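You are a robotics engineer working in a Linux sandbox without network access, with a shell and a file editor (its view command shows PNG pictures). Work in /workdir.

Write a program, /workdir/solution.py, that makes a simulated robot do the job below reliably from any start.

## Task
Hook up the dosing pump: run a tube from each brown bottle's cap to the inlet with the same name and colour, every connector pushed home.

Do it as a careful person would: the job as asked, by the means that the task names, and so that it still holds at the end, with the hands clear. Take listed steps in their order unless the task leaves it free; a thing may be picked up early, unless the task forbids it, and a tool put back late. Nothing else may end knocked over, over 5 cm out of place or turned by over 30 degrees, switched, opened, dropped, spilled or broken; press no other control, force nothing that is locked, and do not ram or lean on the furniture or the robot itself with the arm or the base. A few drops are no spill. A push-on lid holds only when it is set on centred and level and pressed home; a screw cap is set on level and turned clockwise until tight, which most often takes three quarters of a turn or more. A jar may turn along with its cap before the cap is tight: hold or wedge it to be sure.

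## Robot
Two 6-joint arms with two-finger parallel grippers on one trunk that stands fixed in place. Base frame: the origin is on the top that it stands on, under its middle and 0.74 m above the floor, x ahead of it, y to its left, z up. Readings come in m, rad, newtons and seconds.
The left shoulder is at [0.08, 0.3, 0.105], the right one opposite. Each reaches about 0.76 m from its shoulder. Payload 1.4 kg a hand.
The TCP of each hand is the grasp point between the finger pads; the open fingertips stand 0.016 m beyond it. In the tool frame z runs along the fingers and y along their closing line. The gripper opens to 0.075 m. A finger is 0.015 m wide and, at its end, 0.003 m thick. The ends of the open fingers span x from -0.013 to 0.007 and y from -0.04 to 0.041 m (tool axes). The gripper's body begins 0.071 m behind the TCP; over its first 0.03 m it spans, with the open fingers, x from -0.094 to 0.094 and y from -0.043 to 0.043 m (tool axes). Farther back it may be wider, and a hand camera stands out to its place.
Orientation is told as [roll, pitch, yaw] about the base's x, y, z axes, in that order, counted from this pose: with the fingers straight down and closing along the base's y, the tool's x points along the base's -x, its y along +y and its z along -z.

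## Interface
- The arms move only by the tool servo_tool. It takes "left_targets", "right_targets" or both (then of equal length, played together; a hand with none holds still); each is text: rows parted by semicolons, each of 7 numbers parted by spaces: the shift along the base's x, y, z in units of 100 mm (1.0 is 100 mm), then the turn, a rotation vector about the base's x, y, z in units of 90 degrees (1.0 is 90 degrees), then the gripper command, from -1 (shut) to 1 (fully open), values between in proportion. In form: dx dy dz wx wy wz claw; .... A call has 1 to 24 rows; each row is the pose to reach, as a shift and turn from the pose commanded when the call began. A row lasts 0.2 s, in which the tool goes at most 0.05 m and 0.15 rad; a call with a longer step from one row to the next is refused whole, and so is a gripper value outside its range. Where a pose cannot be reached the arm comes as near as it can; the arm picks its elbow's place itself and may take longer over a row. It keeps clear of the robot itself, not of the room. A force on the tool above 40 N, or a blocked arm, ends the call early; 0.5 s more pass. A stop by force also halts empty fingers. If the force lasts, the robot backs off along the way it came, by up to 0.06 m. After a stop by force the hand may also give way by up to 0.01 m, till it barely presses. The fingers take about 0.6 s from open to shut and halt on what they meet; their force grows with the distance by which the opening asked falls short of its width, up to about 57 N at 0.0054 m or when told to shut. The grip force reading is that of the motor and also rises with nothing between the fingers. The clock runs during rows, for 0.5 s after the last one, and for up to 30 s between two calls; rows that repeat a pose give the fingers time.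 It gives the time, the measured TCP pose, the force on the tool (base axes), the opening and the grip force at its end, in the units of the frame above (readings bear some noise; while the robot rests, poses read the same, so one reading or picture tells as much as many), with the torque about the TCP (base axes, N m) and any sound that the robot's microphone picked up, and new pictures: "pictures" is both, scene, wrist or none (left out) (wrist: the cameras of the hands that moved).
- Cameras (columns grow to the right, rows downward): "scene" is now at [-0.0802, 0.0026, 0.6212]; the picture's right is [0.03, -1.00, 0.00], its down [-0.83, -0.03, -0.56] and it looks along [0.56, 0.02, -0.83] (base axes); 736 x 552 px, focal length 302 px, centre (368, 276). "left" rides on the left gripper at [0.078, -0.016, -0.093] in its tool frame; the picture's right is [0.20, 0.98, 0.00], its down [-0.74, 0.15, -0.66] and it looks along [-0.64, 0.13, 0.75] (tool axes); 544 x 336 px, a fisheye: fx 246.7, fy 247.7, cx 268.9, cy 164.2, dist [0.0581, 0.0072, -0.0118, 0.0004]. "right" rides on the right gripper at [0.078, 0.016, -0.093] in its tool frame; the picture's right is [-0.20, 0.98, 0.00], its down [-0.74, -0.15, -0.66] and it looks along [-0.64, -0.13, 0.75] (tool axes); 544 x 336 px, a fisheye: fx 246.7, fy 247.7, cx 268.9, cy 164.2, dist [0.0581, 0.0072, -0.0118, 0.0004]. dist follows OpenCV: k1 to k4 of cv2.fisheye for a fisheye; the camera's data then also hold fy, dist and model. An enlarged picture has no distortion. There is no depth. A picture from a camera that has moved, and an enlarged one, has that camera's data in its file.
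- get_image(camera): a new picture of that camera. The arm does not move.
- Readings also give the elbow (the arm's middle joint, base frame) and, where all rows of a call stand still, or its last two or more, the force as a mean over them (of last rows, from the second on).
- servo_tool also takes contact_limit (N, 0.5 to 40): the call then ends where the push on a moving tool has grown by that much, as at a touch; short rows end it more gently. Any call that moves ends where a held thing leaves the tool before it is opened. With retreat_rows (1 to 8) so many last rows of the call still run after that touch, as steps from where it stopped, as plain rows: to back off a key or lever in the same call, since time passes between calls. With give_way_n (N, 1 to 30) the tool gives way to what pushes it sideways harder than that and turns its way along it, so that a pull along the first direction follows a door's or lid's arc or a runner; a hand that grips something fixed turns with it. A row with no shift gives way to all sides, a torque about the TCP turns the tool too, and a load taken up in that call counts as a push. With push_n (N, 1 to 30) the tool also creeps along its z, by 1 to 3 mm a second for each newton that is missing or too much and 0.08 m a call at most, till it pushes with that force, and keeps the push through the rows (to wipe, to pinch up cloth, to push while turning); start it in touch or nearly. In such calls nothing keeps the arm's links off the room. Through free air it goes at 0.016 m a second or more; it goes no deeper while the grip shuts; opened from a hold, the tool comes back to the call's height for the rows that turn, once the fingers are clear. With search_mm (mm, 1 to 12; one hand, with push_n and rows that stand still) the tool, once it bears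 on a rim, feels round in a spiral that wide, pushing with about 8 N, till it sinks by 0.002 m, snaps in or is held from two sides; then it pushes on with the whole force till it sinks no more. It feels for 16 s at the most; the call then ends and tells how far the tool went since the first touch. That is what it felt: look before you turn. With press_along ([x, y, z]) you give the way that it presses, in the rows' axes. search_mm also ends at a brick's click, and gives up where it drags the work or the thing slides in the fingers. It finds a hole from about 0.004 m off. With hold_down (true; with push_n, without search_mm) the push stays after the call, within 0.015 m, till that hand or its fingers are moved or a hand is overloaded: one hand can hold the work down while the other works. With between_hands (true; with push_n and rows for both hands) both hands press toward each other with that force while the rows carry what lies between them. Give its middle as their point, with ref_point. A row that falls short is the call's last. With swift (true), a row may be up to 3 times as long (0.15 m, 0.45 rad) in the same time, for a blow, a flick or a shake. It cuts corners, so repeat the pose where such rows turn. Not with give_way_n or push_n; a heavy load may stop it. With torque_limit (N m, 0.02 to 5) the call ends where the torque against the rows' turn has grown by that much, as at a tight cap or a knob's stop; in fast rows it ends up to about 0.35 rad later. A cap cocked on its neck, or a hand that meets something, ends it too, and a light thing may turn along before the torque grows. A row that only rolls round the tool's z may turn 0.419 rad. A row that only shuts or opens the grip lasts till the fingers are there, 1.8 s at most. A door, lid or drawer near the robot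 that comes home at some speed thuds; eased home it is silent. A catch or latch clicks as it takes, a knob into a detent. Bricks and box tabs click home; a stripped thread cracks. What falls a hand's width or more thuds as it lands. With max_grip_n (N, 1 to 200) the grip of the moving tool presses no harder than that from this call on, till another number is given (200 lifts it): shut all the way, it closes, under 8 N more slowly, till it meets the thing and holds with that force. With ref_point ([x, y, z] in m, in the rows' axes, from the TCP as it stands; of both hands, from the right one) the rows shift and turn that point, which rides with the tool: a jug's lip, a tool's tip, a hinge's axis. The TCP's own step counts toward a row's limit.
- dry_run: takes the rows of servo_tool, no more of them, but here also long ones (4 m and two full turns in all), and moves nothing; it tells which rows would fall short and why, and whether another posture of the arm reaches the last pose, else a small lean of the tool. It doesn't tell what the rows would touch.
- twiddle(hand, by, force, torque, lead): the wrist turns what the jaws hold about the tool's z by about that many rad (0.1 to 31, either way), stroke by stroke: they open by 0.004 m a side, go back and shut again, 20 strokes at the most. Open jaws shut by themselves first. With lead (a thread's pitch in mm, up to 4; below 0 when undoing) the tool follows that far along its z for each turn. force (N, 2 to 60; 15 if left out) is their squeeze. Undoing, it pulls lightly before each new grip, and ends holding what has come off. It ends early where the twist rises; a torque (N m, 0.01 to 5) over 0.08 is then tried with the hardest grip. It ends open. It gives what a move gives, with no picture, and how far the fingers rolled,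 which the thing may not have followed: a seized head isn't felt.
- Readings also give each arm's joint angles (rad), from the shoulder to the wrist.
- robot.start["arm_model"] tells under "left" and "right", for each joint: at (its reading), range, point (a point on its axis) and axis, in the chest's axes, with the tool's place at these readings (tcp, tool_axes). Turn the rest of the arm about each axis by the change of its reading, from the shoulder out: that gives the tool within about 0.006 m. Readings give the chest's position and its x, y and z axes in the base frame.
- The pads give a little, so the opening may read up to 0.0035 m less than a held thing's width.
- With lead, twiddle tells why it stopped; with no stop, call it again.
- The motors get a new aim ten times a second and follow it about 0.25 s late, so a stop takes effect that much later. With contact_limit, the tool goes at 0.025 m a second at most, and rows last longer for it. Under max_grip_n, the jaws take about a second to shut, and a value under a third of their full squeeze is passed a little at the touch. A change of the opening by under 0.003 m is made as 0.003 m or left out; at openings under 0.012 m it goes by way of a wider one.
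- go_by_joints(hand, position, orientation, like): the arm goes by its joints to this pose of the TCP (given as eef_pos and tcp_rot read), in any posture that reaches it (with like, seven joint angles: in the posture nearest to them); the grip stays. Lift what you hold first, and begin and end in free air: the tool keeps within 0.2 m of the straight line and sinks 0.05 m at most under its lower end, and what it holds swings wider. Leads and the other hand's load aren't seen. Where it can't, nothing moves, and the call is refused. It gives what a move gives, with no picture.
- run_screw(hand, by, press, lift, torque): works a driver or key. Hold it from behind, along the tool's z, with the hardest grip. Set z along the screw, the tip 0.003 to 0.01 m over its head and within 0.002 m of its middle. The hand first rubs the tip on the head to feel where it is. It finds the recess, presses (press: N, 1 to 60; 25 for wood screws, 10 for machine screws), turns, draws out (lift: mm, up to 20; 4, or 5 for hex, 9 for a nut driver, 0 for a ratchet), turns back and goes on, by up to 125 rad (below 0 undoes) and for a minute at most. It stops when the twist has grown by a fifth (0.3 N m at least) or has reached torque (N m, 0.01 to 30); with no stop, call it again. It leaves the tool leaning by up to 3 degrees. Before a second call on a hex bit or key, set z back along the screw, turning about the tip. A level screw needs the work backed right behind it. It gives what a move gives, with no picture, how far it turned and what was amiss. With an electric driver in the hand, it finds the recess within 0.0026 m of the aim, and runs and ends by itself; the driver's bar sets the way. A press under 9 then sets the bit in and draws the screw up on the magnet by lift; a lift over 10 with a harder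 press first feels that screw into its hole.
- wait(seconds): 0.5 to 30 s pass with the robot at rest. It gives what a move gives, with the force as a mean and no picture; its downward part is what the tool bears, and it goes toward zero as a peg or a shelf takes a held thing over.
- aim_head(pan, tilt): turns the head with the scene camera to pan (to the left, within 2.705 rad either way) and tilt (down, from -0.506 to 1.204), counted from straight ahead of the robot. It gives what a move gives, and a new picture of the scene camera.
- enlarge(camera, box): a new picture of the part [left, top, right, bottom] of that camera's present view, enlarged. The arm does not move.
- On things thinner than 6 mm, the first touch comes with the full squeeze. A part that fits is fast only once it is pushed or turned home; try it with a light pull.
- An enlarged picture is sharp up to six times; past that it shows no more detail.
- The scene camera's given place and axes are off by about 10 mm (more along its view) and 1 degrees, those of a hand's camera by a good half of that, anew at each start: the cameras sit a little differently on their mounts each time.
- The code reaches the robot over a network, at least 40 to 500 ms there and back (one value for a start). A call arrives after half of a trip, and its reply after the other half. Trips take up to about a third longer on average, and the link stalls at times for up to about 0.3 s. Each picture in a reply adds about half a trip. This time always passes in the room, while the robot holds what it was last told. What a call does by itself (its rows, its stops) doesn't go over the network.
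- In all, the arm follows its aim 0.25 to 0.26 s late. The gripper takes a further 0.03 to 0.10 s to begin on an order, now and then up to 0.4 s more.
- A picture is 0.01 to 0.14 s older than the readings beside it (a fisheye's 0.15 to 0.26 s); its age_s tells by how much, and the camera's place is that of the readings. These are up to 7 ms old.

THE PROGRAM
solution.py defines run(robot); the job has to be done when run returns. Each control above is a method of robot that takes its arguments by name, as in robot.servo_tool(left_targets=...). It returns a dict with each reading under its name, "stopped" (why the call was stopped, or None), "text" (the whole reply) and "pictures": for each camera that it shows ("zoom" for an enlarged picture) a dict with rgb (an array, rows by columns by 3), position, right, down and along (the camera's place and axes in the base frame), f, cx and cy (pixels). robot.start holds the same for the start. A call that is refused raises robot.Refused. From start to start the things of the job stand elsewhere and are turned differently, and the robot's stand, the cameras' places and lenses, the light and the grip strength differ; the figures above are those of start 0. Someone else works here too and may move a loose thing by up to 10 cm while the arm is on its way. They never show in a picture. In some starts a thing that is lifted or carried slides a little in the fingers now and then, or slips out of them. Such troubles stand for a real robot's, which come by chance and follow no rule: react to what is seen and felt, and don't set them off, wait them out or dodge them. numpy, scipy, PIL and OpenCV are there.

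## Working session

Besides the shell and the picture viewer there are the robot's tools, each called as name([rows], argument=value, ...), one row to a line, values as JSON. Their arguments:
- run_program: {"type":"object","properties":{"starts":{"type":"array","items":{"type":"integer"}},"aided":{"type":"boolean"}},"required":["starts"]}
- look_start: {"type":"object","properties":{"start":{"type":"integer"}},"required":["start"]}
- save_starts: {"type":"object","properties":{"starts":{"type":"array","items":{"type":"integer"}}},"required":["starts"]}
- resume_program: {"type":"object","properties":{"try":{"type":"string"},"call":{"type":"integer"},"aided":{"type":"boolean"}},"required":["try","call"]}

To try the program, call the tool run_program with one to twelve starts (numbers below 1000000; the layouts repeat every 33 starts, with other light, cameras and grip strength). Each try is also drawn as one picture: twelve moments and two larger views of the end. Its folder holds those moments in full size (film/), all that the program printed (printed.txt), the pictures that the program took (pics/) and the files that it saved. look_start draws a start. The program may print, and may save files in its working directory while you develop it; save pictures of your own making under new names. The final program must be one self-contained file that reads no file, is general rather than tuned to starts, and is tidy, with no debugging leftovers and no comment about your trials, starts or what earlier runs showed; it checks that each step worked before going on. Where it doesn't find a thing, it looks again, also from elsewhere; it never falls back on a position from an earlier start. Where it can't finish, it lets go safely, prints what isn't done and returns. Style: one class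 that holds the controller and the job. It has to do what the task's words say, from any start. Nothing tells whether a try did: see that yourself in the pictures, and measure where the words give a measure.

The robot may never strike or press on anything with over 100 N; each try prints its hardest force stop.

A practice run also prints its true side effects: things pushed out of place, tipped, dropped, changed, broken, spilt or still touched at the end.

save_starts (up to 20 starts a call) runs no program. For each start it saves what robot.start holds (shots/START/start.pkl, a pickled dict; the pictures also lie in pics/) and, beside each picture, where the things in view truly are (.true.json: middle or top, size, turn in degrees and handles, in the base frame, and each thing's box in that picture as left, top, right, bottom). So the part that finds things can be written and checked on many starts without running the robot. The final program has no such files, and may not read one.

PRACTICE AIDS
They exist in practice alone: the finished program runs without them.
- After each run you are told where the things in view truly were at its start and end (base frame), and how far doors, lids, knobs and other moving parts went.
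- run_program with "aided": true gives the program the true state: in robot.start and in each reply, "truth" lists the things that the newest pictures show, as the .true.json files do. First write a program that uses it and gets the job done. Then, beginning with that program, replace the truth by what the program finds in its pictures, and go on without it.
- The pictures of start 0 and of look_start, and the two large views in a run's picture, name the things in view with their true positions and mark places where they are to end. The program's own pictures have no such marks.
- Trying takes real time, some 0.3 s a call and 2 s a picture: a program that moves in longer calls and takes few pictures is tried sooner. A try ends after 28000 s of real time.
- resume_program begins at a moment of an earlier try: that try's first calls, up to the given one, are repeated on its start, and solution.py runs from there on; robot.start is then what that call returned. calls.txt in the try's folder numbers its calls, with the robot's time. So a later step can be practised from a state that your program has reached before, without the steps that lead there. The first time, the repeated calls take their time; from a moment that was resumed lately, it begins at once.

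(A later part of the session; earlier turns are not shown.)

```bash
cd /workdir && cat src/6_pick.py src/7_plug.py
```

```text
    # ---------------------------------------------------------------- taking a tube

    def connector_axes(self, connector):
        axis = self.unit(connector["axis"] * FLAT)
        return np.c_[axis, np.cross(UP, axis), UP]

    def grasp_pose(self, connector, grasp):
        """Where the fingertips meet the bench for a grasp, and the tool's axes."""
        axes = self.connector_axes(connector)
        return connector["middle"] + axes @ grasp["apex"], axes @ grasp["axes"]

    def best_grasp(self, hand, connector, proper=True):
        """The grasp with the most room. Only a proper one leaves the connector fit to be swung round."""
        styles = [(PICK_ANGLE, 1, 0.0, True)]
        if not proper:
            styles += [(np.pi / 2, way, roll, False) for way in (1, -1) for roll in (0.0, 0.12, -0.12)]
        others = [c for c in self.lying if np.linalg.norm((c["middle"] - connector["middle"])[:2]) > 0.008]
        options = []
        for angle, way, roll, fit in styles:
            for yaw in (0.0, 0.2, -0.2, 0.4, -0.4):
                grasp = {"axes": self.turn(yaw * UP) @ self.turn(roll * AHEAD) @ self.grip_axes(way * AHEAD, UP, angle),
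                         "apex": -BARREL_RADIUS * UP - (PICK_OFFSET * (AHEAD + self.heading(yaw)) if fit else 0.0),
                         "way": way, "proper": fit, "opening": 0.02 + 0.015 * abs(yaw)}
                place, R = self.grasp_pose(connector, grasp)
                p = place - R @ FINGER_APEX
                if self.joint_room(self.joints_for(hand, p + self.bias[hand] + 0.01 * UP, R)) < 0.02:
                    continue
                room = self.clearance(hand, p, R, grasp["opening"])
                crowd = min(self.room_at(place + R @ [x, side * (grasp["opening"] / 2 + 0.0015), 0], others)
                            for x in (-0.005, 0.008) for side in (-1, 1))
                if room > (0.003 if fit else -0.001):
                    options.append(dict(grasp, score=min(room, 0.012) + min(crowd, 0.01) - 0.006 * abs(yaw)
                                        - 0.05 * abs(roll) - (0.0 if fit else 0.02)))
        return max(options, key=lambda option: option["score"], default=None)

    def recognise(self, hand, connector):
        """This connector of the head's as the hand sees it, going by all the connectors in view."""
        guess = connector["middle"] * FLAT + self.bias[hand] + BARREL_RADIUS * UP
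        seen = [c for c in self.lying_connectors(self.hand_view(hand, guess, 0.06), guess[2], 0.005) if c["fit"] > 0.5]

        def misfit(candidate):
            offset = (candidate["middle"] - connector["middle"]) * FLAT
            turned = np.linalg.norm(np.cross(candidate["axis"], connector["axis"]))
            rest = sum(min(self.nearest(self.lying, c["middle"] - offset)[1] / 0.005, 2.0) ** 2 for c in seen)
            return (np.linalg.norm(offset - self.bias[hand] * FLAT) / 0.012) ** 2 + (turned / 0.2) ** 2 + rest

        return min((c for c in seen if self.nearest([c], guess)[1] < 0.03), key=misfit, default=None)

    def approach(self, hand, connector, proper):
        """Comes down over a connector till the hand sees it; if it lies another way, the hand rises to turn."""
        for _ in range(2):
            grasp = self.best_grasp(hand, connector, proper)
            if not grasp:
                break
            place, R = self.grasp_pose(connector, grasp)
            place = place + self.bias[hand]
            self.opening[hand] = 0.0
            self.go({hand: [self.reach(hand, place + z * UP, R, FINGER_APEX) for z in (TRAVEL_HEIGHT, 0.09)]})
            self.opening[hand] = 0.035
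            for offset in ((0.0, 0.0, 0.07), (0.025, 0.0, 0.05), (0.0, 0.0, 0.035)):
                self.go({hand: [self.reach(hand, place + offset, R, FINGER_APEX)]}, rest=1)
                seen = self.recognise(hand, connector)
                if seen:
                    break
            if not seen or seen["axis"] @ connector["axis"] > 0.85:
                return seen
            connector["axis"] = seen["axis"]
            self.rise([hand])
        return None

    def pick(self, hand, connector, proper=True):
        """Takes a connector from the bench; tells whether it did."""
        seen = self.approach(hand, connector, proper)
        grasp = seen and self.best_grasp(hand, dict(connector, axis=seen["axis"]), proper)
        self.misses.append(connector)
        if not grasp:
            self.say("the connector is not where it was seen")
            return False
        self.opening[hand] = grasp["opening"]
        for height in (0.03, 0.016):
            place, R = self.grasp_pose(seen, grasp)
            self.settle(hand, place + height * UP, R, FINGER_APEX, 0.002)
            cam = self.hand_view(hand, seen["middle"], 0.03)
            closer, gap = self.nearest([c for c in self.lying_connectors(cam, seen["middle"][2], 0.004)
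                                        if c["fit"] > 0.6 and c["axis"] @ seen["axis"] > 0.8], seen["middle"])
            if gap < 0.012:
                seen = closer
        place, R = self.grasp_pose(seen, grasp)
        self.settle(hand, place + 0.012 * UP, R, FINGER_APEX)
        for _ in range(3):
            self.go({hand: [self.reach(hand, place - 0.015 * UP, R, FINGER_APEX)]}, pace=0.2, contact_limit=3)
            if self.where(hand, FINGER_APEX)[2] < place[2] + 0.005:
                break
        self.opening[hand] = 0.015
        self.shift(hand, -0.002 * UP, rest=1)
        self.grip(hand, 0.0, max_grip_n=FULL_GRIP)
        self.lying = [c for c in self.lying if c is not connector]
        if not self.has_barrel(hand):
            self.say(f"the {hand} hand did not get hold of one barrel")
            self.let_go(hand)
            return False
        self.held[hand] = {"way": grasp["way"], "proper": grasp["proper"], "swung": False, "tries": 0,
                           "origin": self.misses.pop()}
        self.shift(hand, 0.05 * UP, pace=0.5)
        # A neighbouring tube that has got wedged in beside the barrel drops out of a loose grip.
        for force in (LOOSE_GRIP, FULL_GRIP):
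            self.grip(hand, 0.0, max_grip_n=force)
        return True

    def let_go(self, hand):
        self.held[hand], self.lost_at[hand] = None, self.where(hand)
        self.grip(hand, 0.028)
        self.shift(hand, 0.04 * UP, pace=0.5)

    def free_spot(self, aheads, ys):
        """The spot of the open bench that is farthest from the lying tubes and from where picking has failed."""
        return max((np.array([self.row + ahead, y, 0.0]) for ahead in aheads for y in ys),
                   key=lambda spot: min(self.room_at(spot, self.lying + self.misses[-3:]), 0.025))

    def carrying(self, hand, y, height=TRAVEL_HEIGHT, x=None):
        """Joints for holding a connector over the open bench with its tube toward the middle."""
        place = np.array([self.row + 0.17 if x is None else x, y, height]) + self.bias[hand]
        return self.reach(hand, place, self.grip_axes(self.held[hand]["way"] * SIDE[hand] * LEFT, UP, 1.3))

    def put_down(self, hand):
        """Lays a held connector on a free spot of this hand's side, its spigot outward."""
        if not self.held[hand]:
            return
        self.misses.append(self.held[hand]["origin"])
        x, y, _ = self.free_spot((0.16, 0.14, 0.18, 0.12, 0.2), self.middle + SIDE[hand] * np.array([0.2, 0.23, 0.17]))
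        self.travel(hand, self.carrying(hand, y, x=x), 0.36)
        self.go({hand: [self.carrying(hand, y, z, x) for z in (0.1, 0.05)]}, pace=0.6)
        for _ in range(3):
            if self.where(hand)[2] > 0.03 + self.bias[hand][2]:
                self.go({hand: [self.carrying(hand, y, 0.005, x)]}, pace=0.25, contact_limit=3)
        self.let_go(hand)

    def lay_out(self, hand):
        """Hoists a tube till it hangs free of any that cross it, and lays its end on a free spot; returns that spot."""
        side, path = SIDE[hand], []
        spot = self.free_spot((0.18, 0.19, 0.17, 0.2, 0.16, 0.21, 0.15), [-0.12 * side])
        for aside, height, pitch in ((0.34, 0.22, 1.1), (0.26, 0.33, 0.7), (0.17, 0.43, 0.2), (0.09, 0.5, -0.3),
                                     (0.0, 0.5, -0.3), (0.02, 0.42, 0.0), (0.12, 0.34, 0.5), (0.25, 0.26, 0.9)):
            hanging = spot + self.bias[hand] + [-0.015, side * aside, height]
            out = self.unit((hanging - self.arm_base(hand)) * FLAT)
            fingers, outward = np.cos(pitch) * out - np.sin(pitch) * UP, side * np.cross(UP, out)
            spigot = np.sin(PICK_ANGLE) * outward + np.cos(PICK_ANGLE) * fingers
            path.append(self.reach(hand, hanging + 0.085 * spigot * FLAT,
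                                   self.grip_axes(fingers, self.held[hand]["way"] * outward, 0.0)))
        self.travel(hand, path[0])
        self.go({hand: path[1:5]}, pace=0.6)
        self.call("wait", seconds=2.0)
        self.go({hand: path[5:] + [self.carrying(hand, spot[1] + 0.45 * side, x=spot[0])]}, pace=0.5)
        return spot

    def find_other_end(self, hand):
        """Lays the other end of this hand's tube where the other hand can take it, and returns its connector."""
        for _ in range(3):
            spot = self.lay_out(hand)
            end, gap = self.nearest(self.survey([-SIDE[hand]]), spot)
            if gap < 0.15 and self.best_grasp(OTHER[hand], end):
                return end
            self.misses.append({"middle": spot, "axis": LEFT})
        return None

    def share_a_tube(self):
        """Whether the hands hold the two ends of one tube: it comes taut when they part."""
        self.rise(HANDS)
        self.go({hand: [self.carrying(hand, self.middle + SIDE[hand] * (TUBE_SPAN / 2 - 0.045))] for hand in HANDS},
                pace=0.6)
        span = np.linalg.norm(self.where("left") - self.where("right"))
        for _ in range(3):
            taut = self.shift("left", (TUBE_SPAN + 0.03 - span) * LEFT, pace=0.25, contact_limit=3)
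            span, before = np.linalg.norm(self.where("left") - self.where("right")), span
            if not taut or span > TUBE_SPAN - 0.035 or span < before + 0.005:
                break
        self.shift("left", -0.07 * LEFT)
        return taut and span < TUBE_SPAN + 0.012

    def inspect(self, hand):
        """Measures how the connector sits in the fingers; tells whether it could."""
        cam = self.hand_view(hand, self.where(hand, np.array([0.003, 0.0, 0.016])), 0.026)
        seen = self.held_connector(self.in_tool_frame(cam, *self.pose(hand)))
        if not seen or seen["fit"] < 0.65:
            return False
        self.held[hand].update(seen, tip=seen["middle"] + SPIGOT_TIP * seen["axis"],
                               angle=np.arctan2(seen["axis"][0], seen["axis"][2]))
        return True

    # ---------------------------------------------------------------- swinging a connector round

    def wanted_angle(self, hand, socket):
        """Close to its base an arm has room only for a spigot nearly along the fingers; far off it must lean."""
        distance = np.linalg.norm((socket["place"] - self.arm_base(hand))[:2])
        return np.radians(np.interp(distance, (0.115, 0.16, 0.22, 0.44), (9, 16, 20, 27)))

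    def draw_in(self, hand, aim, point, step, rise):
        """Leads a point of the tool inward and up by so much, whatever holds it back; returns the new command."""
        twist = np.r_[-step, 0.0, rise, 0.7 * self.turn_of(EDGE_AXES @ self.pose(hand)[1].T)]
        q = aim + np.linalg.solve(self.jacobian(hand, self.joints(hand), point), twist)
        stopped = self.play({hand: [aim, q]}, pace=0.25, rest=1)
        if stopped:
            raise InterruptedError(stopped)
        return q

    def feel_edge(self, hand, point, level, steps):
        """Draws a point of the tool inward on a level; returns the command if it stalls at the bench's edge."""
        aim, stalls = self.joints(hand), 0
        for _ in range(steps):
            x, _, z = self.where(hand, point)
            aim = self.draw_in(hand, aim, point, EDGE_STEP, 0.8 * (level - z))
            stalls = stalls + 1 if x - self.where(hand, point)[0] < 0.4 * EDGE_STEP else 0
            if stalls == 2:
                return aim
        return None

    def hook(self, hand, spot):
        """Feels the bench's top with the spigot and lowers it behind the edge; returns the level that it is on."""
        tip = self.held[hand]["tip"]
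        self.settle(hand, spot + [-0.012, 0.0, 0.02], EDGE_AXES, tip, 0.003)
        self.bear_down(hand, spot + [-0.012, 0.0, -0.025], EDGE_AXES, tip)
        level = np.clip(self.where(hand, tip)[2], spot[2] - 0.01, spot[2] + 0.01) - SWING_DEPTH
        self.shift(hand, 0.02 * UP)
        for leg in (((-0.012, 0.018), (0.03, 0.018), (0.036, 0.0), (0.02, 0.0)), ((0.008, 0.0),)):
            self.go({hand: [self.reach(hand, spot * FLAT + [ahead, 0.0, level + height], EDGE_AXES, tip)
                            for ahead, height in leg]}, pace=0.5, rest=1)
        return level

    def swing(self, hand, spot, angle):
        """Draws the spigot against the bench's edge, so that the connector turns in a loose grip to this angle."""
        held, level = self.held[hand], self.hook(hand, spot)
        pivot = held["tip"] - SWING_RADIUS * held["axis"]
        aim = self.feel_edge(hand, held["tip"], level, 7)
        if aim is None:
            return
        edge = self.where(hand, held["tip"])[0]
        self.grip(hand, 0.0, max_grip_n=LOOSE_GRIP)
        for _ in range(16):
            x, _, z = self.where(hand, pivot)
            slant = np.arcsin(np.clip((x - edge) / SWING_RADIUS, -1, 1))
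            left = slant + np.arcsin(self.pose(hand)[1][0, 2]) - angle
            sunk = level - z + SWING_RADIUS * np.cos(slant)
            self.rocked(left + angle, np.array([x - edge, 0, -sunk]))
            if left < 0.04:
                break
            aim = self.draw_in(hand, aim, pivot, np.clip(0.45 * SWING_RADIUS * left, 0.001, EDGE_STEP), 0.8 * sunk)
        self.grip(hand, 0.0, max_grip_n=FULL_GRIP)

    def ready_connector(self, hand, socket):
        """Swings the held connector to the angle that its socket needs, or finds it in need of a better grip."""
        held, wanted = self.held[hand], self.wanted_angle(hand, socket)
        y = socket["mate"]["place"][1] if socket["mate"]["plugged"] else self.middle + 0.26 * SIDE[hand]
        spot = self.free_spot([self.edge[hand] - 0.012], y + np.array([0.0, 0.015, -0.015, 0.03, -0.03]))
        spot += self.bias[hand] + 0.012 * AHEAD
        self.travel(hand, self.reach(hand, spot + TRAVEL_HEIGHT * UP, EDGE_AXES))
        for attempt in range(5):
            for height in (0.05, 0.08):
                self.go({hand: [self.reach(hand, spot + [0.015, 0.0, height], EDGE_AXES)]}, pace=0.6, rest=1)
                sits = self.inspect(hand) and held["middle"][0] > -0.0085 and 0.01 < held["middle"][2] < 0.02
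                if sits:
                    break
            held["swung"] = held["proper"] = sits and -0.3 < held["angle"] - wanted < 0.07
            if held["swung"] or not sits or attempt == 4 or held["angle"] < wanted:
                return
            self.swing(hand, spot, wanted - 0.04)

    # ---------------------------------------------------------------- plugging in

    def plug_axes(self, hand, azimuth, normal):
        """Tool axes that point the held spigot into a hole, with the camera toward this azimuth."""
        axis = self.held[hand]["axis"]
        across = self.unit(np.cross(axis, AHEAD))
        beside = self.unit(np.cross(-normal, self.heading(azimuth)))
        return np.c_[-normal, beside, np.cross(-normal, beside)] @ np.array([axis, across, np.cross(axis, across)])

    def plug_azimuth(self, hand, socket):
        """The way to face that leaves the joints, the tube and what stands around the most room for the push."""
        tip, options = self.held[hand]["tip"], []
        for azimuth in np.radians(np.arange(120, 241, 10)):
            R = self.plug_axes(hand, azimuth, UP)
            p = socket["place"] - 0.009 * UP - R @ tip
            q = self.joints_for(hand, p + self.bias[hand] + 0.012 * UP, R)
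            if self.joint_room(q) > -0.03:
                loaded = q + self.yielding(hand, q, tip, -26 * UP)
                room = self.clearance(hand, p + 0.012 * UP, R, 0.03)
                stretch = np.linalg.norm(p + R @ TUBE_EXIT + 0.03 * UP - socket["mate"]["place"]) - TUBE_LEASH
                score = (min(self.joint_room(q), 0.2) + 10 * min(room, 0.012)
                         - 2.5 * max(stretch, 0.0) * socket["mate"]["plugged"]
                         - 2 * np.linalg.norm(self.chain(hand, loaded)[0] - p) - 0.03 * abs(azimuth - np.pi)
                         - 0.05 * sum(abs(azimuth - tried) < 0.25 for tried in socket["tried"]))
                options.append((score, azimuth, q, loaded))
        options.sort(key=lambda option: -option[0])
        reached = []
        for _, azimuth, q, loaded in options:
            track = [self.chain(hand, x)[:2] for x in (*np.linspace(self.joints(hand), q, 5), loaded)]
            track.append((track[4][0] - [0.018, 0.0, 0.02], track[4][1]))
            text = self.call("dry_run", **{hand + "_targets": self.rows(hand, track)})["text"]
            if not re.search(r"short: row [\d, ]*5", text):
                if "body" not in text:
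                    return azimuth
                reached.append(azimuth)
        return next(iter(reached + [option[1] for option in options]), None)

    def press(self, hand, aim, R, force):
        """One step toward pressing the spigot down with this force, the tool kept at R; returns the new command."""
        J = self.jacobian(hand, self.joints(hand), self.held[hand]["tip"])
        twist = np.r_[0, 0, 0, 0.7 * self.turn_of(R @ self.pose(hand)[1].T)]
        step = (1.1 * J[:3].T @ (self.force(hand) - force * UP) / JOINT_STIFFNESS
                + np.linalg.solve(J.T @ J + 1e-4 * np.eye(6), J.T @ twist))
        stopped = self.play({hand: [aim, aim + step]}, pace=0.35, rest=2)
        return self.joints(hand) if stopped else aim + step

    def locate(self, hand, socket, hole, span):
        """Sights the hole; returns it as the readings will tell it once the spigot is there, and its seen axis."""
        seen = self.sight(hand, socket, hole, span)
        if seen is None:
            return None
        tip = self.where(hand, self.held[hand]["tip"])
        return tip + self.turn(np.cross(seen[1], UP)) @ (seen[0] - tip), seen[1]

    def align(self, hand, socket, azimuth):
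        """Finds the hole from ever nearer; a touch just beyond it tells how far the spigot reaches."""
        held, hole, normal = self.held[hand], socket["place"] + self.bias[hand], UP
        beyond = -0.008 * self.heading(azimuth)
        for height in (0.08, 0.105, 0.045) if socket["kind"] == "inlet" else (0.045, 0.035):
            self.settle(hand, hole + height * UP, self.plug_axes(hand, azimuth, UP), held["tip"], 0.008)
            if self.inspect(hand):
                break
        if held["angle"] > self.wanted_angle(hand, socket) + 0.12:
            held["swung"] = False
            return None
        for offset, span in ((0.045 * UP, 0.055), (0.018 * UP, 0.028), (0.008 * UP + beyond, 0.025)):
            R = self.plug_axes(hand, azimuth, normal)
            self.settle(hand, hole + offset, R, held["tip"], offset[2] / 8)
            seen = self.locate(hand, socket, hole, span)
            if not seen:
                return None
            hole, normal = seen[0], self.unit(normal + seen[1] * 3)
        seen = self.bear_down(hand, hole - 0.01 * UP + beyond, R, held["tip"]) and self.sight(hand, socket, hole, 0.025)
        if not seen:
            return None
        lens = self.mount[hand]["place"] + self.lens[hand]
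        eye, tip = self.where(hand, lens), self.where(hand, held["tip"])
        held["tip"] = lens + (held["tip"] - lens) * ((seen[0] - eye) @ normal) / ((tip - eye) @ normal)
        return seen[0], self.plug_axes(hand, azimuth, normal)

    def set_on(self, hand, spot, R):
        """Lowers the spigot into the mouth of a hole, making up for how the arm drifts; tells whether it is there."""
        tip, drift = self.held[hand]["tip"], np.zeros(3)
        for _ in range(6):
            self.settle(hand, spot - drift + 0.003 * UP, R, tip, 0.0005)
            misses = []
            for place in (spot - drift - 0.002 * UP, spot - 0.0025 * UP, spot - 0.003 * UP):
                self.go({hand: [self.reach(hand, place, R, tip)]}, pace=0.5, rest=1)
                misses.append((self.where(hand, tip) - spot) * FLAT)
                if np.linalg.norm(misses[-1]) < 0.0009:
                    return True
                if self.force(hand)[2] > 3:
                    break
            drift = np.clip(drift + 0.6 * misses[0], -0.003, 0.003)
            self.shift(hand, 0.005 * UP)
        return False

    def push_home(self, hand, R):
        """Pushes with growing force, rocking a connector that jams, and eases off; tells whether it has gone in."""
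        tip, q = self.held[hand]["tip"], self.joints(hand)
        aim, rim = q + self.yielding(hand, q, tip, -self.force(hand)), self.where(hand, tip)[2]
        pushes = [(force, R) for force in (6, 11, 15, 18, 21, 24, 27)]
        pushes += [(24, self.turn(0.08 * way) @ R) for way in np.repeat([AHEAD, -AHEAD, LEFT, -LEFT], 2, 0)]
        self.sounds = ""
        for force, axes in pushes + [(30, R), (33, R)]:
            aim = self.press(hand, aim, axes, force)
            if "snap" in self.sounds or (force == 18 and rim - self.where(hand, tip)[2] < 0.0035):
                break
        axes = self.pose(hand)[1]
        for _ in range(7):
            if self.force(hand)[2] > 3.5:
                aim = self.press(hand, aim, axes, max(self.force(hand)[2] - 8, 1))
        stuck = "snap" not in self.sounds and rim - self.where(hand, tip)[2] > 0.005
        if stuck:
            self.say("a connector has gone in without a snap and may not be home")
        return stuck or "snap" in self.sounds

    def insert(self, hand, socket, hole, R):
        """Sets the spigot on the hole and pushes it home; where it meets the rim, it tries again."""
        tip, rim = self.held[hand]["tip"], self.where(hand, self.held[hand]["tip"])[2]
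        for _ in range(2):
            self.shift(hand, (rim + 0.01 - self.where(hand, tip)[2]) * UP)
            self.settle(hand, hole * FLAT + (rim + 0.006) * UP, R, tip)
            seen = self.locate(hand, socket, hole, 0.025)
            if not seen:
                return False
            hole = seen[0]
            if self.set_on(hand, hole * FLAT + rim * UP, R) and self.push_home(hand, R):
                return True
        return False

    def plug(self, hand, socket):
        """Plugs the held connector into a socket, from above the tubes that are there, and draws the hand back."""
        held, inlet, side = self.held[hand], socket["kind"] == "inlet", SIDE[hand]
        if inlet:
            self.follow_pump()
            outset, camera_side = [0.15, 0.0, 0.18], -AHEAD
            way_in, way_out = ([0.15, 0.0, 0.16], [0.02, 0.0, 0.16], [0.0, 0.0, 0.08]), ()
        else:
            outset, camera_side = [0.06, -0.02 * side, 0.085], self.heading(np.pi - 0.8 * side)
            way_in, way_out = ([0.015, 0.0, 0.055],), ([0.02, 0.0, 0.07], [0.08, -0.03 * side, 0.08])
        place = socket["place"] + self.bias[hand]
        self.travel(hand, self.upright(hand, place + outset, camera_side))
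        azimuth = self.plug_azimuth(hand, socket)
        if azimuth is None:
            held["proper"] = False
            return
        socket["tried"].append(azimuth)
        R = self.plug_axes(hand, azimuth, UP)
        way_in, way_out = ([self.reach(hand, place + step, R, held["tip"]) for step in way] for way in (way_in, way_out))
        self.go({hand: way_in}, pace=0.7)
        try:
            aligned = self.align(hand, socket, azimuth)
            if aligned and self.insert(hand, socket, *aligned):
                socket["plugged"], self.held[hand] = True, None
                self.grip(hand, 0.03)
            elif len(socket["tried"]) % 3 == 0:
                held["proper"] = False
        finally:
            self.shift(hand, 0.025 * UP, pace=0.4)
            self.go({hand: way_in[::-1] if self.held[hand] else way_out}, pace=0.7)
            if not self.held[hand]:
                self.rise([hand], CLEAR_HEIGHT)
```

```bash
cd /workdir && cat src/8_job.py; cat dev.py; cat xj.py; ls runs/067_start56 runs/067_start56/film
```

```text
    # ---------------------------------------------------------------- the job

    def urgency(self, connector):
        """Ends in plain view and near the bottles go first, before the plugged tubes hang over them."""
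        misses = sum(np.linalg.norm(c["middle"] - connector["middle"]) < 0.02 for c in self.misses)
        return 0.03 * min(connector["fit"], 0.8) - 0.06 * connector["middle"][0] - 0.02 * misses

    def look_for(self, choose):
        """Chooses among the connectors that the head sees, else among those that the hands find as well."""
        self.survey()
        choice = choose()
        if choice is None:
            self.search()
            choice = choose()
        if choice is None:
            raise RuntimeError("no end of the tube is within reach")
        return choice

    def take_first_end(self):
        """Takes an end of a free tube."""
        def choose():
            options = [(grasp["score"] + self.urgency(c), hand, c, grasp["proper"])
                       for c in self.lying for hand in HANDS if (c["middle"][1] - self.middle) * SIDE[hand] > -0.08
                       for grasp in [self.best_grasp(hand, c) or self.best_grasp(hand, c, False)] if grasp]
            return max(options, key=lambda option: option[0])[1:] if options else None

        self.pick(*self.look_for(choose))

    def take_second_end(self, hand):
        """Takes the other end of the tube that the other hand holds; after a few misses it starts afresh."""
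        holder = self.held[OTHER[hand]]
        holder["tries"] += 1
        connector = holder["tries"] < 5 and self.find_other_end(OTHER[hand])
        if not connector:
            holder["proper"] = False
        elif self.pick(hand, connector):
            self.held[hand]["proper"] = False
            if self.share_a_tube():
                self.held[hand]["proper"], holder["tries"], self.spare = True, 0, list(self.lying)
            else:
                self.say("the hands do not hold the same tube")

    def take_loose_end(self, hand):
        """Takes up again the end that has left this hand while the other end is plugged in."""
        def choose():
            loose = [c for c in self.lying if self.nearest(self.spare, c["middle"])[1] > 0.01]
            connector = self.nearest(loose, self.lost_at[hand])[0]
            return connector if connector and self.best_grasp(hand, connector, False) else None

        self.pick(hand, self.look_for(choose), False)

    def step(self, cap, inlet):
        """Does the next thing that this pair of sockets needs, going by what the hands hold; the inlet comes first."""
        cap_hand = "left" if cap["place"][1] > inlet["place"][1] else "right"
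        ends = {cap_hand: inlet} if cap["plugged"] else {OTHER[cap_hand]: inlet, cap_hand: cap}
        open_ends = [hand for hand, socket in ends.items() if not socket["plugged"]]
        empty = [hand for hand in open_ends if not self.held[hand]]
        awry = [hand for hand in open_ends if self.held[hand] and not self.held[hand]["proper"]]
        unready = [hand for hand in open_ends if self.held[hand] and not self.held[hand]["swung"]]
        if len(empty) == 2:
            self.take_first_end()
        elif awry:
            self.put_down(awry[0])
        elif empty and len(open_ends) == 2:
            self.take_second_end(empty[0])
        elif empty:
            self.take_loose_end(empty[0])
        elif unready:
            self.ready_connector(unready[0], ends[unready[0]])
        else:
            self.plug(open_ends[0], ends[open_ends[0]])

    def review(self):
        """Looks where the pump stands and whether what was plugged in is still in."""
        self.park(HANDS)
        self.follow_pump()
        for socket in self.open_sockets():
            socket["plugged"] = False

    def prepare(self):
        self.park(HANDS)
        self.find_sockets()
        self.map_bench()
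        self.survey()
        for hand in HANDS:
            self.calibrate_lens(hand)
            self.calibrate_reach(hand)
            self.find_edge(hand)
            self.park([hand])
        self.pairs.sort(key=lambda pair: (abs(pair[0]["place"][1] - self.middle) > 0.205, pair[0]["place"][1]))

    def work(self):
        """Hooks up one pair after the other; a pair with one end plugged in goes first."""
        for _ in range(100):
            try:
                if not any(self.held.values()):
                    self.review()
                undone = [(cap, inlet) for cap, inlet in self.pairs if not (cap["plugged"] and inlet["plugged"])]
                if not undone:
                    return
                self.step(*max(undone, key=lambda pair: any(socket["plugged"] for socket in pair)))
            except InterruptedError as mishap:
                self.say(str(mishap))
        raise RuntimeError("too many attempts have failed")

    def finish(self):
        for hand in HANDS:
            try:
                self.put_down(hand)
                self.park([hand])
            except (InterruptedError, RuntimeError, self.robot.Refused) as trouble:
                self.say(f"the {hand} hand could not be put away: {trouble}")
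        missing = sum(not (cap["plugged"] and inlet["plugged"]) for cap, inlet in self.pairs) if self.pairs else 4
        self.say(f"not done: {missing} of the four tubes are not hooked up" if missing else "all tubes are hooked up")

    def run(self):
        try:
            self.prepare()
            self.work()
        except (InterruptedError, RuntimeError, self.robot.Refused) as trouble:
            self.say(f"giving up: {trouble}")
        self.finish()


def run(robot):
    PumpHookup(robot).run()


# ================= development wrapper =================
import pickle, traceback, base64, time
np.set_printoptions(precision=4,suppress=True,linewidth=200)
ZOOMS=[]
WATCH=False
STATE=None
STOP_AFTER=None
def r1(x,n=1): return float(round(x,n))
def mm(v): return '('+' '.join('%.1f'%(x*1e3) for x in v)+')'
class Dev(PumpHookup):
    n=0; truth=None; steps=0; depth=0
    def log(s,*a): print('%4d %5.0f'%(s.n,s.now['time']),*a,file=s.out,flush=True)
    def say(s,m): s.log('SAY',m); print(m)
    def call(s,control,**k):
        r=super().call(control,**k)
        s.n+=1
        if control=='enlarge':
            h=k['camera']; ZOOMS.append(dict(n=s.n,h=h,pose=None if h=='scene' else s.pose(h),lens=s.lens.get(h),width=s.now.get(h+'_width'),caller=[f.name for f in traceback.extract_stack() if f.name in ('sight','inspect','pick','survey','calibrate_lens','find_sockets','follow_pump','search','open_sockets')][-1:],pic={a:b for a,b in r['pictures']['zoom'].items() if a!='rgb'},truth=r.get('truth')))
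            pickle.dump(ZOOMS,open('zooms.pkl','wb'))
        if r.get('truth'): s.truth=r['truth']
        if r.get('stopped') and 'as much as was asked' not in r['stopped']: s.log('STOP',r['stopped'][:140])
        for l in r['text'].splitlines():
            if l.startswith('heard') or 'short' in l or 'first touch' in l: s.log('   TXT',l.replace('hand out of reach, approached as far as the arm can','').replace('(1 is at the shoulder)','')[:150])
        if control=='servo_tool':
            f=[np.linalg.norm(s.force(h)) for h in HANDS]; w=[x.name for x in traceback.extract_stack()]
            if max(f)>6 and not {'press','swing'}&set(w): s.log('   FORCE',s.force('left'),s.force('right'),[x for x in w if x not in('call','play','go','run','step','hook_up','<module>','shift') and x[0]!='_' and 'run_' not in x][-3:])
        return r
    def tc(s,place):
        C=[t for t in s.truth or [] if t['name']=='tube connector']
        if not C: return ''
        t=min(C,key=lambda t:np.linalg.norm(np.array(t['centre'])-place)); return 'true %s yaw %s tilt %s'%(mm(t['centre']),t['yaw'],t['tilt'])
    def survey(s,*a):
        m=super().survey(*a); s.log('survey',' '.join('%s%s%d/%.1f'%('*' if any(c is x for x in m) else '',mm(c['middle'][:2]),np.degrees(np.arctan2(c['axis'][1],c['axis'][0])),c['fit']) for c in s.lying)); return m
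    def sight(s,hand,socket,guess,span):
        r=super().sight(hand,socket,guess,span); s.log('  sight',hand,socket['kind'],'guess',mm(guess),r and (mm(r[0]-guess),np.degrees(r[1][:2]).round(1).tolist())); return r
    def inspect(s,hand):
        r=super().inspect(hand); h=s.held[hand]; s.log('  inspect',hand,r,r and (mm(h['middle']),r1(np.degrees(h['angle'])),r1(np.degrees(h['axis'][1])),r1(h['fit'],2)),'w',s.now[hand+'_width']); return r
    def held_connector(s,cam):
        r=super().held_connector(cam)
        if not r or r['fit']<0.5: s.log('  poor held fit',r)
        return r
    def pick(s,hand,c,proper=True):
        g=s.best_grasp(hand,c,proper); s.log('pick',hand,mm(c['middle']),proper,'score %.4f open %.3f roll %.2f'%(g['score'],g['opening'],g['axes'][2,1]))
        r=super().pick(hand,c,proper); s.log('  ->',r,'w',s.now[hand+'_width']); return r
    def grasp_pose(s,c,g):
        s.gp=super().grasp_pose(c,g); return s.gp
    def grip(s,hand,opening,**k):
        if k.get('max_grip_n')==200 and not opening and not s.held[hand]: s.log('  closing; apex off',mm(s.where(hand,FINGER_APEX)-s.gp[0]),'z %.1f'%((s.where(hand,FINGER_APEX)[2]-s.bias[hand][2])*1e3),'F',s.force(hand))
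        super().grip(hand,opening,**k)
        if k.get('max_grip_n')==200 and not opening and not 0.008<s.now[hand+'_width']<0.0128:
            s.log('  bad width',s.now[hand+'_width'],s.now[hand+'_finger_force']); s.hand_view(hand,s.where(hand,FINGER_APEX),0.03)
    def rocked(s,a,d):
        h=s.swinging; s.log('    rocked %.0f'%np.degrees(a),mm(d),'F',s.force(h),'w',s.now[h+'_width'])
        if WATCH:
            k=dict(s.held[h]); s.inspect(h); s.held[h].update(k)
    def swing(s,hand,spot,angle):
        s.log('swing',hand,round(np.degrees(angle)),mm(spot)); s.swinging=hand
        try: super().swing(hand,spot,angle)
        finally: s.swinging=None
    def feel_edge(s,hand,point,level,k):
        n=s.n; a=s.where(hand,point); r=super().feel_edge(hand,point,level,k); s.log('    felt' if r is not None else 'SAY not feel',s.n-n,'from',mm(a-level*UP),'to',mm(s.where(hand,point)-level*UP),'level %.1f'%(level*1e3),'F',s.force(hand)); return r
    def press(s,hand,aim,R,force):
        r=super().press(hand,aim,R,force)
        if s.held[hand]: s.log('    press %.0f'%force,'tip',mm(s.where(hand,s.held[hand]['tip'])-s.hole),'F',s.force(hand),'rot',np.degrees(s.turn_of(s.pose(hand)[1]@R.T)).round(1))
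        return r
    def bear_down(s,hand,place,R,point):
        a=s.where(hand,point); r=super().bear_down(hand,place,R,point); s.log('    bear_down',r,'from',mm(a-place),'to',mm(s.where(hand,point)-place),'F',s.force(hand)); return r
    def align(s,hand,socket,az):
        r=super().align(hand,socket,az); h=s.held[hand]
        if r: s.hole=r[0]; s.log('  aligned; tip moved',mm(h['tip']-h['middle']-SPIGOT_TIP*h['axis']),'tip-hole',mm(s.where(hand,h['tip'])-r[0]),'q',s.joints(hand).round(2),s.tc(r[0]))
        return r
    def locate(s,hand,socket,hole,span):
        r=super().locate(hand,socket,hole,span)
        if r: s.spotted=r[0]
        if r and span<0.026: s.log('    tip-hole',mm(s.where(hand,s.held[hand]['tip'])-r[0]),s.tc(hole))
        return r
    def push_home(s,hand,R):
        s.hole=s.where(hand,s.held[hand]['tip']); s.log('    on hole',mm(s.hole-s.spotted),'F',s.force(hand)); return super().push_home(hand,R)
    def insert(s,*a):
        r=super().insert(*a); s.log('  insert',r); return r
    def plug_azimuth(s,hand,socket):
        r=super().plug_azimuth(hand,socket); s.log('plug',hand,socket['kind'],mm(socket['place']),'az',r and round(np.degrees(r))); return r
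    def lay_out(s,hand):
        r=super().lay_out(hand); s.log('lay_out',hand,mm(r[:2])); return r
    def search(s): super().search(); s.log('SAY search',[mm(c['middle'][:2]) for c in s.lying])
    def open_sockets(s):
        r=super().open_sockets(); w=[mm(c['place']) for c in r if c['plugged']]; s.log('SAY open' if w else 'open',w,len(r)); return r
    def follow_pump(s):
        a=[x['place'] for x in s.sockets[4:]]; super().follow_pump(); d=np.array([x['place'] for x in s.sockets[4:]])-a
        P=[(t['centre'],t['yaw']) for t in s.truth or [] if 'pump' in t['name']]
        s.log('SAY pump moved' if abs(d).max()>0.004 else '  pump',mm(d[0][:2]),mm(d[3][:2]),P)
    def set_on(s,hand,spot,R):
        s.trace=[]; s.tr=(hand,spot); r=super().set_on(hand,spot,R); s.log('    set_on',r,len(s.trace),' '.join(s.trace[-24:])); s.tr=None; return r
    def go(s,goals,**k):
        r=super().go(goals,**k)
        if getattr(s,'tr',None) and s.held[s.tr[0]]: s.trace.append('%.1f,%.1f,%.0f'%tuple(1e3*(s.where(s.tr[0],s.held[s.tr[0]]['tip'])-s.tr[1])))
        return r
    def put_down(s,hand):
        if s.held[hand]: s.log('put_down',hand)
        super().put_down(hand)
    def share_a_tube(s):
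        s.sharing=True; r=super().share_a_tube(); s.sharing=False; s.log('share',r); return r
    def shift(s,hand,step,**k):
        r=super().shift(hand,step,**k)
        if getattr(s,'sharing',0) and 'contact_limit' in k: s.log('  span %.3f'%np.linalg.norm(s.where('left')-s.where('right')),s.force('left'),s.force('right'))
        return r
    def find_edge(s,hand):
        super().find_edge(hand); s.log('edge',hand,round(s.edge[hand],4),'bias',mm(s.bias[hand]),'lens',mm(s.lens[hand]))
    def prepare(s):
        if STATE: return
        super().prepare(); s.log('pairs',[(mm(c['place']),mm(i['place']),round(np.degrees(c['hue']))) for c,i in s.pairs])
    def step(s,*a):
        d={k:v for k,v in s.__dict__.items() if k not in('robot','now','out','truth')}
        small=lambda c:dict(c,rgb=np.broadcast_to(np.zeros(1,np.uint8),c['rgb'].shape).shape)
        d['mount']={h:small(c) for h,c in s.mount.items()}; d['head']=small(s.head)
        pickle.dump(d,open('state_%d.pkl'%s.n,'wb')); s.log('--- step',s.steps)
        if s.now['time']>2600: raise KeyboardInterrupt
        if STOP_AFTER is not None and s.steps>=STOP_AFTER: raise KeyboardInterrupt
        s.steps+=1; s.tr=None; s.sharing=False
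        super().step(*a)
def run(robot):
    if STATE:
        s=Dev.__new__(Dev); s.__dict__.update(pickle.loads(base64.b64decode(STATE))); s.robot=robot; s.now=robot.start
        for c in list(s.mount.values())+[s.head]: c['rgb']=np.zeros(c['rgb'],np.uint8)
    else: s=Dev(robot)
    s.out=open('log.txt','w')
    try: s.run()
    except KeyboardInterrupt: print('stopped early')
    except Exception: s.log(traceback.format_exc()); print('CRASH')

# misjudge the connector's sideways tilt, to try the rocking
_in=Dev.inspect
def bad(s,hand):
    r=_in(s,hand); h=s.held[hand]
    if r and h['angle']<0.6 and 'align' in [x.name for x in traceback.extract_stack()]:
        h['axis']=s.unit(h['axis']+[0,0.11*SIDE[hand],0])
    return r
Dev.inspect=bad
runs/067_start56:
calls.txt
film
film.png
log.txt
pics
printed.txt
solution.py
state_112.pkl
state_135.pkl
state_160.pkl
state_210.pkl
state_260.pkl
state_277.pkl
state_307.pkl
state_330.pkl
state_355.pkl
state_432.pkl
state_479.pkl
state_66.pkl
state_82.pkl
zooms.pkl

runs/067_start56/film:
00_0s.png
01_35s.png
02_57s.png
03_90s.png
04_116s.png
05_168s.png
06_208s.png
07_289s.png
08_359s.png
09_501s.png
10_585s.png
11_680s.png
```

```bash
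cd /workdir && cat runs/067_start56/printed.txt | cut -c1-300; grep -v "rocked\|press" runs/067_start56/log.txt | sed -n 1,200p | cut -c1-220 | awk '$1>255'
```

```text
stopped early
 258   377   pump (-0.2 -0.0) (0.8 0.0) []
 260   377 open [] 6
 260   377 --- step 6
 262   377 survey (317.7 187.7)108/1.0 (351.6 299.6)84/1.0 (308.7 -279.9)-82/1.0 (326.1 -206.9)119/0.5 (432.7 -295.2)-77/1.0
 262   377 pick right (308.7 -279.9 5.9) True score 0.0220 open 0.020 roll 0.00
 273   395   closing; apex off (0.1 1.5 -1.3) z 1.4 F [-0.4 -0.1  0.1]
 277   401   -> True w 0.0103
 277   401 --- step 7
 284   425 lay_out right (373.8 120.0)
 285   425 survey (317.9 187.7)109/1.0 (351.6 299.5)85/1.0 *(353.5 116.2)88/1.0 (326.1 -206.9)119/0.5 (432.7 -295.2)-77/1.0
 285   425 pick left (353.5 116.2 6.0) True score 0.0119 open 0.023 roll 0.00
 299   444   closing; apex off (-2.2 2.1 -0.1) z 8.5 F [-0.8 -0.3  0.3]
 303   449   -> True w 0.0103
 306   458   span 0.491 [-0.4 -0.8 -1. ] [0.4 0.8 0.1]
 307   459 share True
 307   459 --- step 8
 310   466   inspect right True ('(4.5 0.4 11.9)', 62.7, -0.1, 0.94) w 0.0103
 310   466 swing right 21 (448.5 -215.2 0.7)
 314   473     bear_down True from (-0.2 -0.7 43.6) to (2.4 0.4 22.9) F [ 0.3 -0.7  2.7]
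 321   482     felt 4 from (457.8 -216.3 2.7) to (447.7 -216.0 2.6) level -7.8 F [ 3.2 -0.8 -1.3]
 330   494   inspect right True ('(1.0 0.6 14.3)', 22.9, -0.2, 0.95) w 0.0103
 330   494 --- step 9
 332   500    TXT heard: thud, thud
 334   503   inspect left True ('(0.4 -1.2 12.5)', 60.9, 0.3, 0.9) w 0.0103
 334   503 swing left 13 (449.6 310.5 -0.2)
 338   510     bear_down True from (-0.7 0.0 42.6) to (3.7 -0.0 23.5) F [-0.7  0.2  2. ]
 345   519     felt 4 from (458.7 311.1 2.6) to (450.2 310.5 2.2) level -8.2 F [ 2.4 -0.4 -0.3]
 355   531   inspect left True ('(-3.1 -1.6 14.7)', 13.3, 0.1, 0.98) w 0.0103
 355   531 --- step 10
 356   531   pump (0.0 0.0) (0.0 0.0) []
 359   539 plug right inlet (151.4 8.5 78.0) az 170
 362   544   inspect right True ('(0.9 0.6 14.8)', 23.2, -0.0, 0.99) w 0.0103
 364   546   sight right inlet guess (139.5 15.9 78.7) ('(5.4 -5.8 2.8)', [1.1, 1.9])
 366   547   sight right inlet guess (145.6 11.3 81.4) ('(-0.1 -0.3 -1.3)', [1.3, 1.7])
 368   549   sight right inlet guess (145.9 11.5 80.2) ('(-0.2 0.2 -0.3)', [1.3, 1.6])
 368   549     tip-hole (7.2 -2.3 8.9) true (151.0 16.0 103.0) yaw -75.0 tilt 7
 370   552     bear_down True from (-0.7 -0.9 18.9) to (-1.0 0.5 10.1) F [0.3 0.6 4.4]
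 371   552   sight right inlet guess (145.9 11.9 79.8) ('(-0.7 0.1 -0.3)', [1.3, 1.7])
 371   552   aligned; tip moved (-0.3 1.9 0.8) tip-hole (8.2 -1.1 -0.1) q [ 1.36  0.09  1.78  1.16 -0.38  1.47] true (152.0 17.0 95.0) yaw -75.0 tilt 7
 376   557   sight right inlet guess (145.2 12.0 79.5) ('(-1.1 0.2 0.2)', [1.2, 1.7])
 376   557     tip-hole (0.0 -0.4 5.6) true (143.0 18.0 100.0) yaw -76.0 tilt 7
 379   560     set_on True 3 0.2,3.1,6 -0.2,0.1,2 0.2,0.0,-1
 379   560     on hole (0.2 0.0 -0.8) F [0.1 1.3 2.5]
 383   566    TXT right : row 2 (row 2: the arm would meet the robot's body; short by 0.007 m and 0.035 rad)
 384   567    TXT right : row 1 (row 1: the arm would meet the robot's body; short by 0.011 m and 0.035 rad)
 385   568    TXT right : row 1 (row 1: the arm would meet the robot's body; short by 0.008 m and 0.017 rad)
 386   568    TXT right : row 1 (row 1: the arm would meet the robot's body; short by 0.008 m and 0.035 rad)
 387   569    TXT right : row 1 (row 1: the arm would meet the robot's body; short by 0.009 m and 0.017 rad)
 388   570    TXT right : row 1 (row 1: the arm would meet the robot's body; short by 0.013 m and 0.017 rad)
 389   571    TXT right : row 1 (row 1: the arm would meet the robot's body; short by 0.004 m and 0.035 rad)
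 390   572    TXT right : row 1 (row 1: the arm would meet the robot's body; short by 0.003 m and 0.035 rad)
 392   575    TXT right : row 2 (row 2: the arm would meet the robot's body; short by 0.007 m and 0.035 rad)
 393   576    TXT right : row 1 (row 1: the arm would meet the robot's body; short by 0.005 m and 0.035 rad)
 394   576    TXT right : row 1 (row 1: the arm would meet the robot's body; short by 0.006 m and 0.035 rad)
 395   577    TXT right : row 1 (row 1: the arm would meet the robot's body; short by 0.008 m and 0.035 rad)
 396   578    TXT right : row 1 (row 1: the arm would meet the robot's body; short by 0.009 m and 0.035 rad)
 405   589   sight right inlet guess (144.2 12.3 79.7) ('(0.4 -0.1 0.3)', [1.3, 1.6])
 405   589     tip-hole (-0.8 0.5 6.7) true (142.0 19.0 102.0) yaw -75.0 tilt 7
 407   591     set_on True 2 -0.4,0.0,2 0.5,-0.2,0
 407   591     on hole (0.5 -0.2 -0.2) F [0.  1.2 1.5]
 411   596    TXT right : row 1 (row 1: the arm would meet the robot's body; short by 0.004 m and 0.017 rad)
 412   597    TXT right : row 1 (row 1: the arm would meet the robot's body; short by 0.011 m and 0.035 rad)
 413   598    TXT right : row 1 (row 1: the arm would meet the robot's body; short by 0.007 m and 0.017 rad)
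 414   599    TXT right : row 1 (row 1: the arm would meet the robot's body; short by 0.008 m and 0.035 rad)
 415   600    TXT right : row 1 (row 1: the arm would meet the robot's body; short by 0.014 m and 0.035 rad)
 416   601    TXT right : row 1 (row 1: the arm would meet the robot's body; short by 0.009 m and 0.017 rad)
 417   602    TXT right : row 1 (row 1: the arm would meet the robot's body; short by 0.005 m and 0.035 rad)
 418   603    TXT right : row 1 (row 1: the arm would meet the robot's body; short by 0.004 m and 0.035 rad)
 420   606    TXT right : row 2 (row 2: the arm would meet the robot's body; short by 0.008 m and 0.017 rad)
 421   606    TXT right : row 1 (row 1: the arm would meet the robot's body; short by 0.004 m and 0.035 rad)
 422   607    TXT right : row 1 (row 1: the arm would meet the robot's body; short by 0.004 m and 0.035 rad)
 423   608    TXT right : row 1 (row 1: the arm would meet the robot's body; short by 0.006 m and 0.035 rad)
 424   609    TXT right : row 1 (row 1: the arm would meet the robot's body; short by 0.005 m and 0.035 rad)
 430   619   insert False
 432   622 --- step 11
 433   622   pump (0.0 0.0) (0.0 0.0) [([0.148, 0.046, 0.039], 92.0)]
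 435   625    TXT right hand would fall short: row 6 (row 6: the arm would meet the robot's body; short by 0.044 m and 0.209 rad; no clear posture reaches the last pose
 436   625 plug right inlet (151.4 8.5 78.0) az 200
 439   630   inspect right True ('(1.1 0.6 14.7)', 23.1, 0.1, 0.95) w 0.0103
 441   632   sight right inlet guess (139.5 15.9 78.7) ('(4.7 -5.7 2.2)', [0.8, 1.5])
 443   634   sight right inlet guess (144.7 11.2 81.0) ('(1.0 -0.5 -1.4)', [1.1, 1.5])
 446   636   sight right inlet guess (146.1 11.2 79.6) ('(-0.3 -0.2 -0.7)', [1.1, 1.5])
 446   636     tip-hole (8.1 3.2 7.5) true (153.0 23.0 102.0) yaw -46.0 tilt 7
 448   640     bear_down True from (0.6 0.4 17.5) to (0.5 0.6 10.6) F [-0.8 -0.6  2.5]
 449   640   sight right inlet guess (146.0 11.3 78.7) ('(-0.2 0.3 -0.1)', [1.1, 1.5])
 449   640   aligned; tip moved (-0.7 1.8 1.4) tip-hole (9.3 3.4 -0.3) q [ 1.3   0.01  1.86  0.95 -0.24  0.89] true (153.0 23.0 95.0) yaw -46.0 tilt 7
 457   647   sight right inlet guess (145.8 11.6 78.6) ('(-1.5 -0.1 0.5)', [1.0, 1.5])
 457   647     tip-hole (1.2 0.2 6.3) true (145.0 19.0 102.0) yaw -46.0 tilt 7
 462   653     set_on True 5 1.4,-1.1,5 -0.4,-0.9,4 -0.0,-0.4,2 -0.2,-0.2,2 0.2,-0.1,-1
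 462   653     on hole (0.2 -0.1 -1.2) F [-0.5  0.8  1.6]
 473   670    TXT heard: snap
 476   675   insert True
 479   680 --- step 12
```

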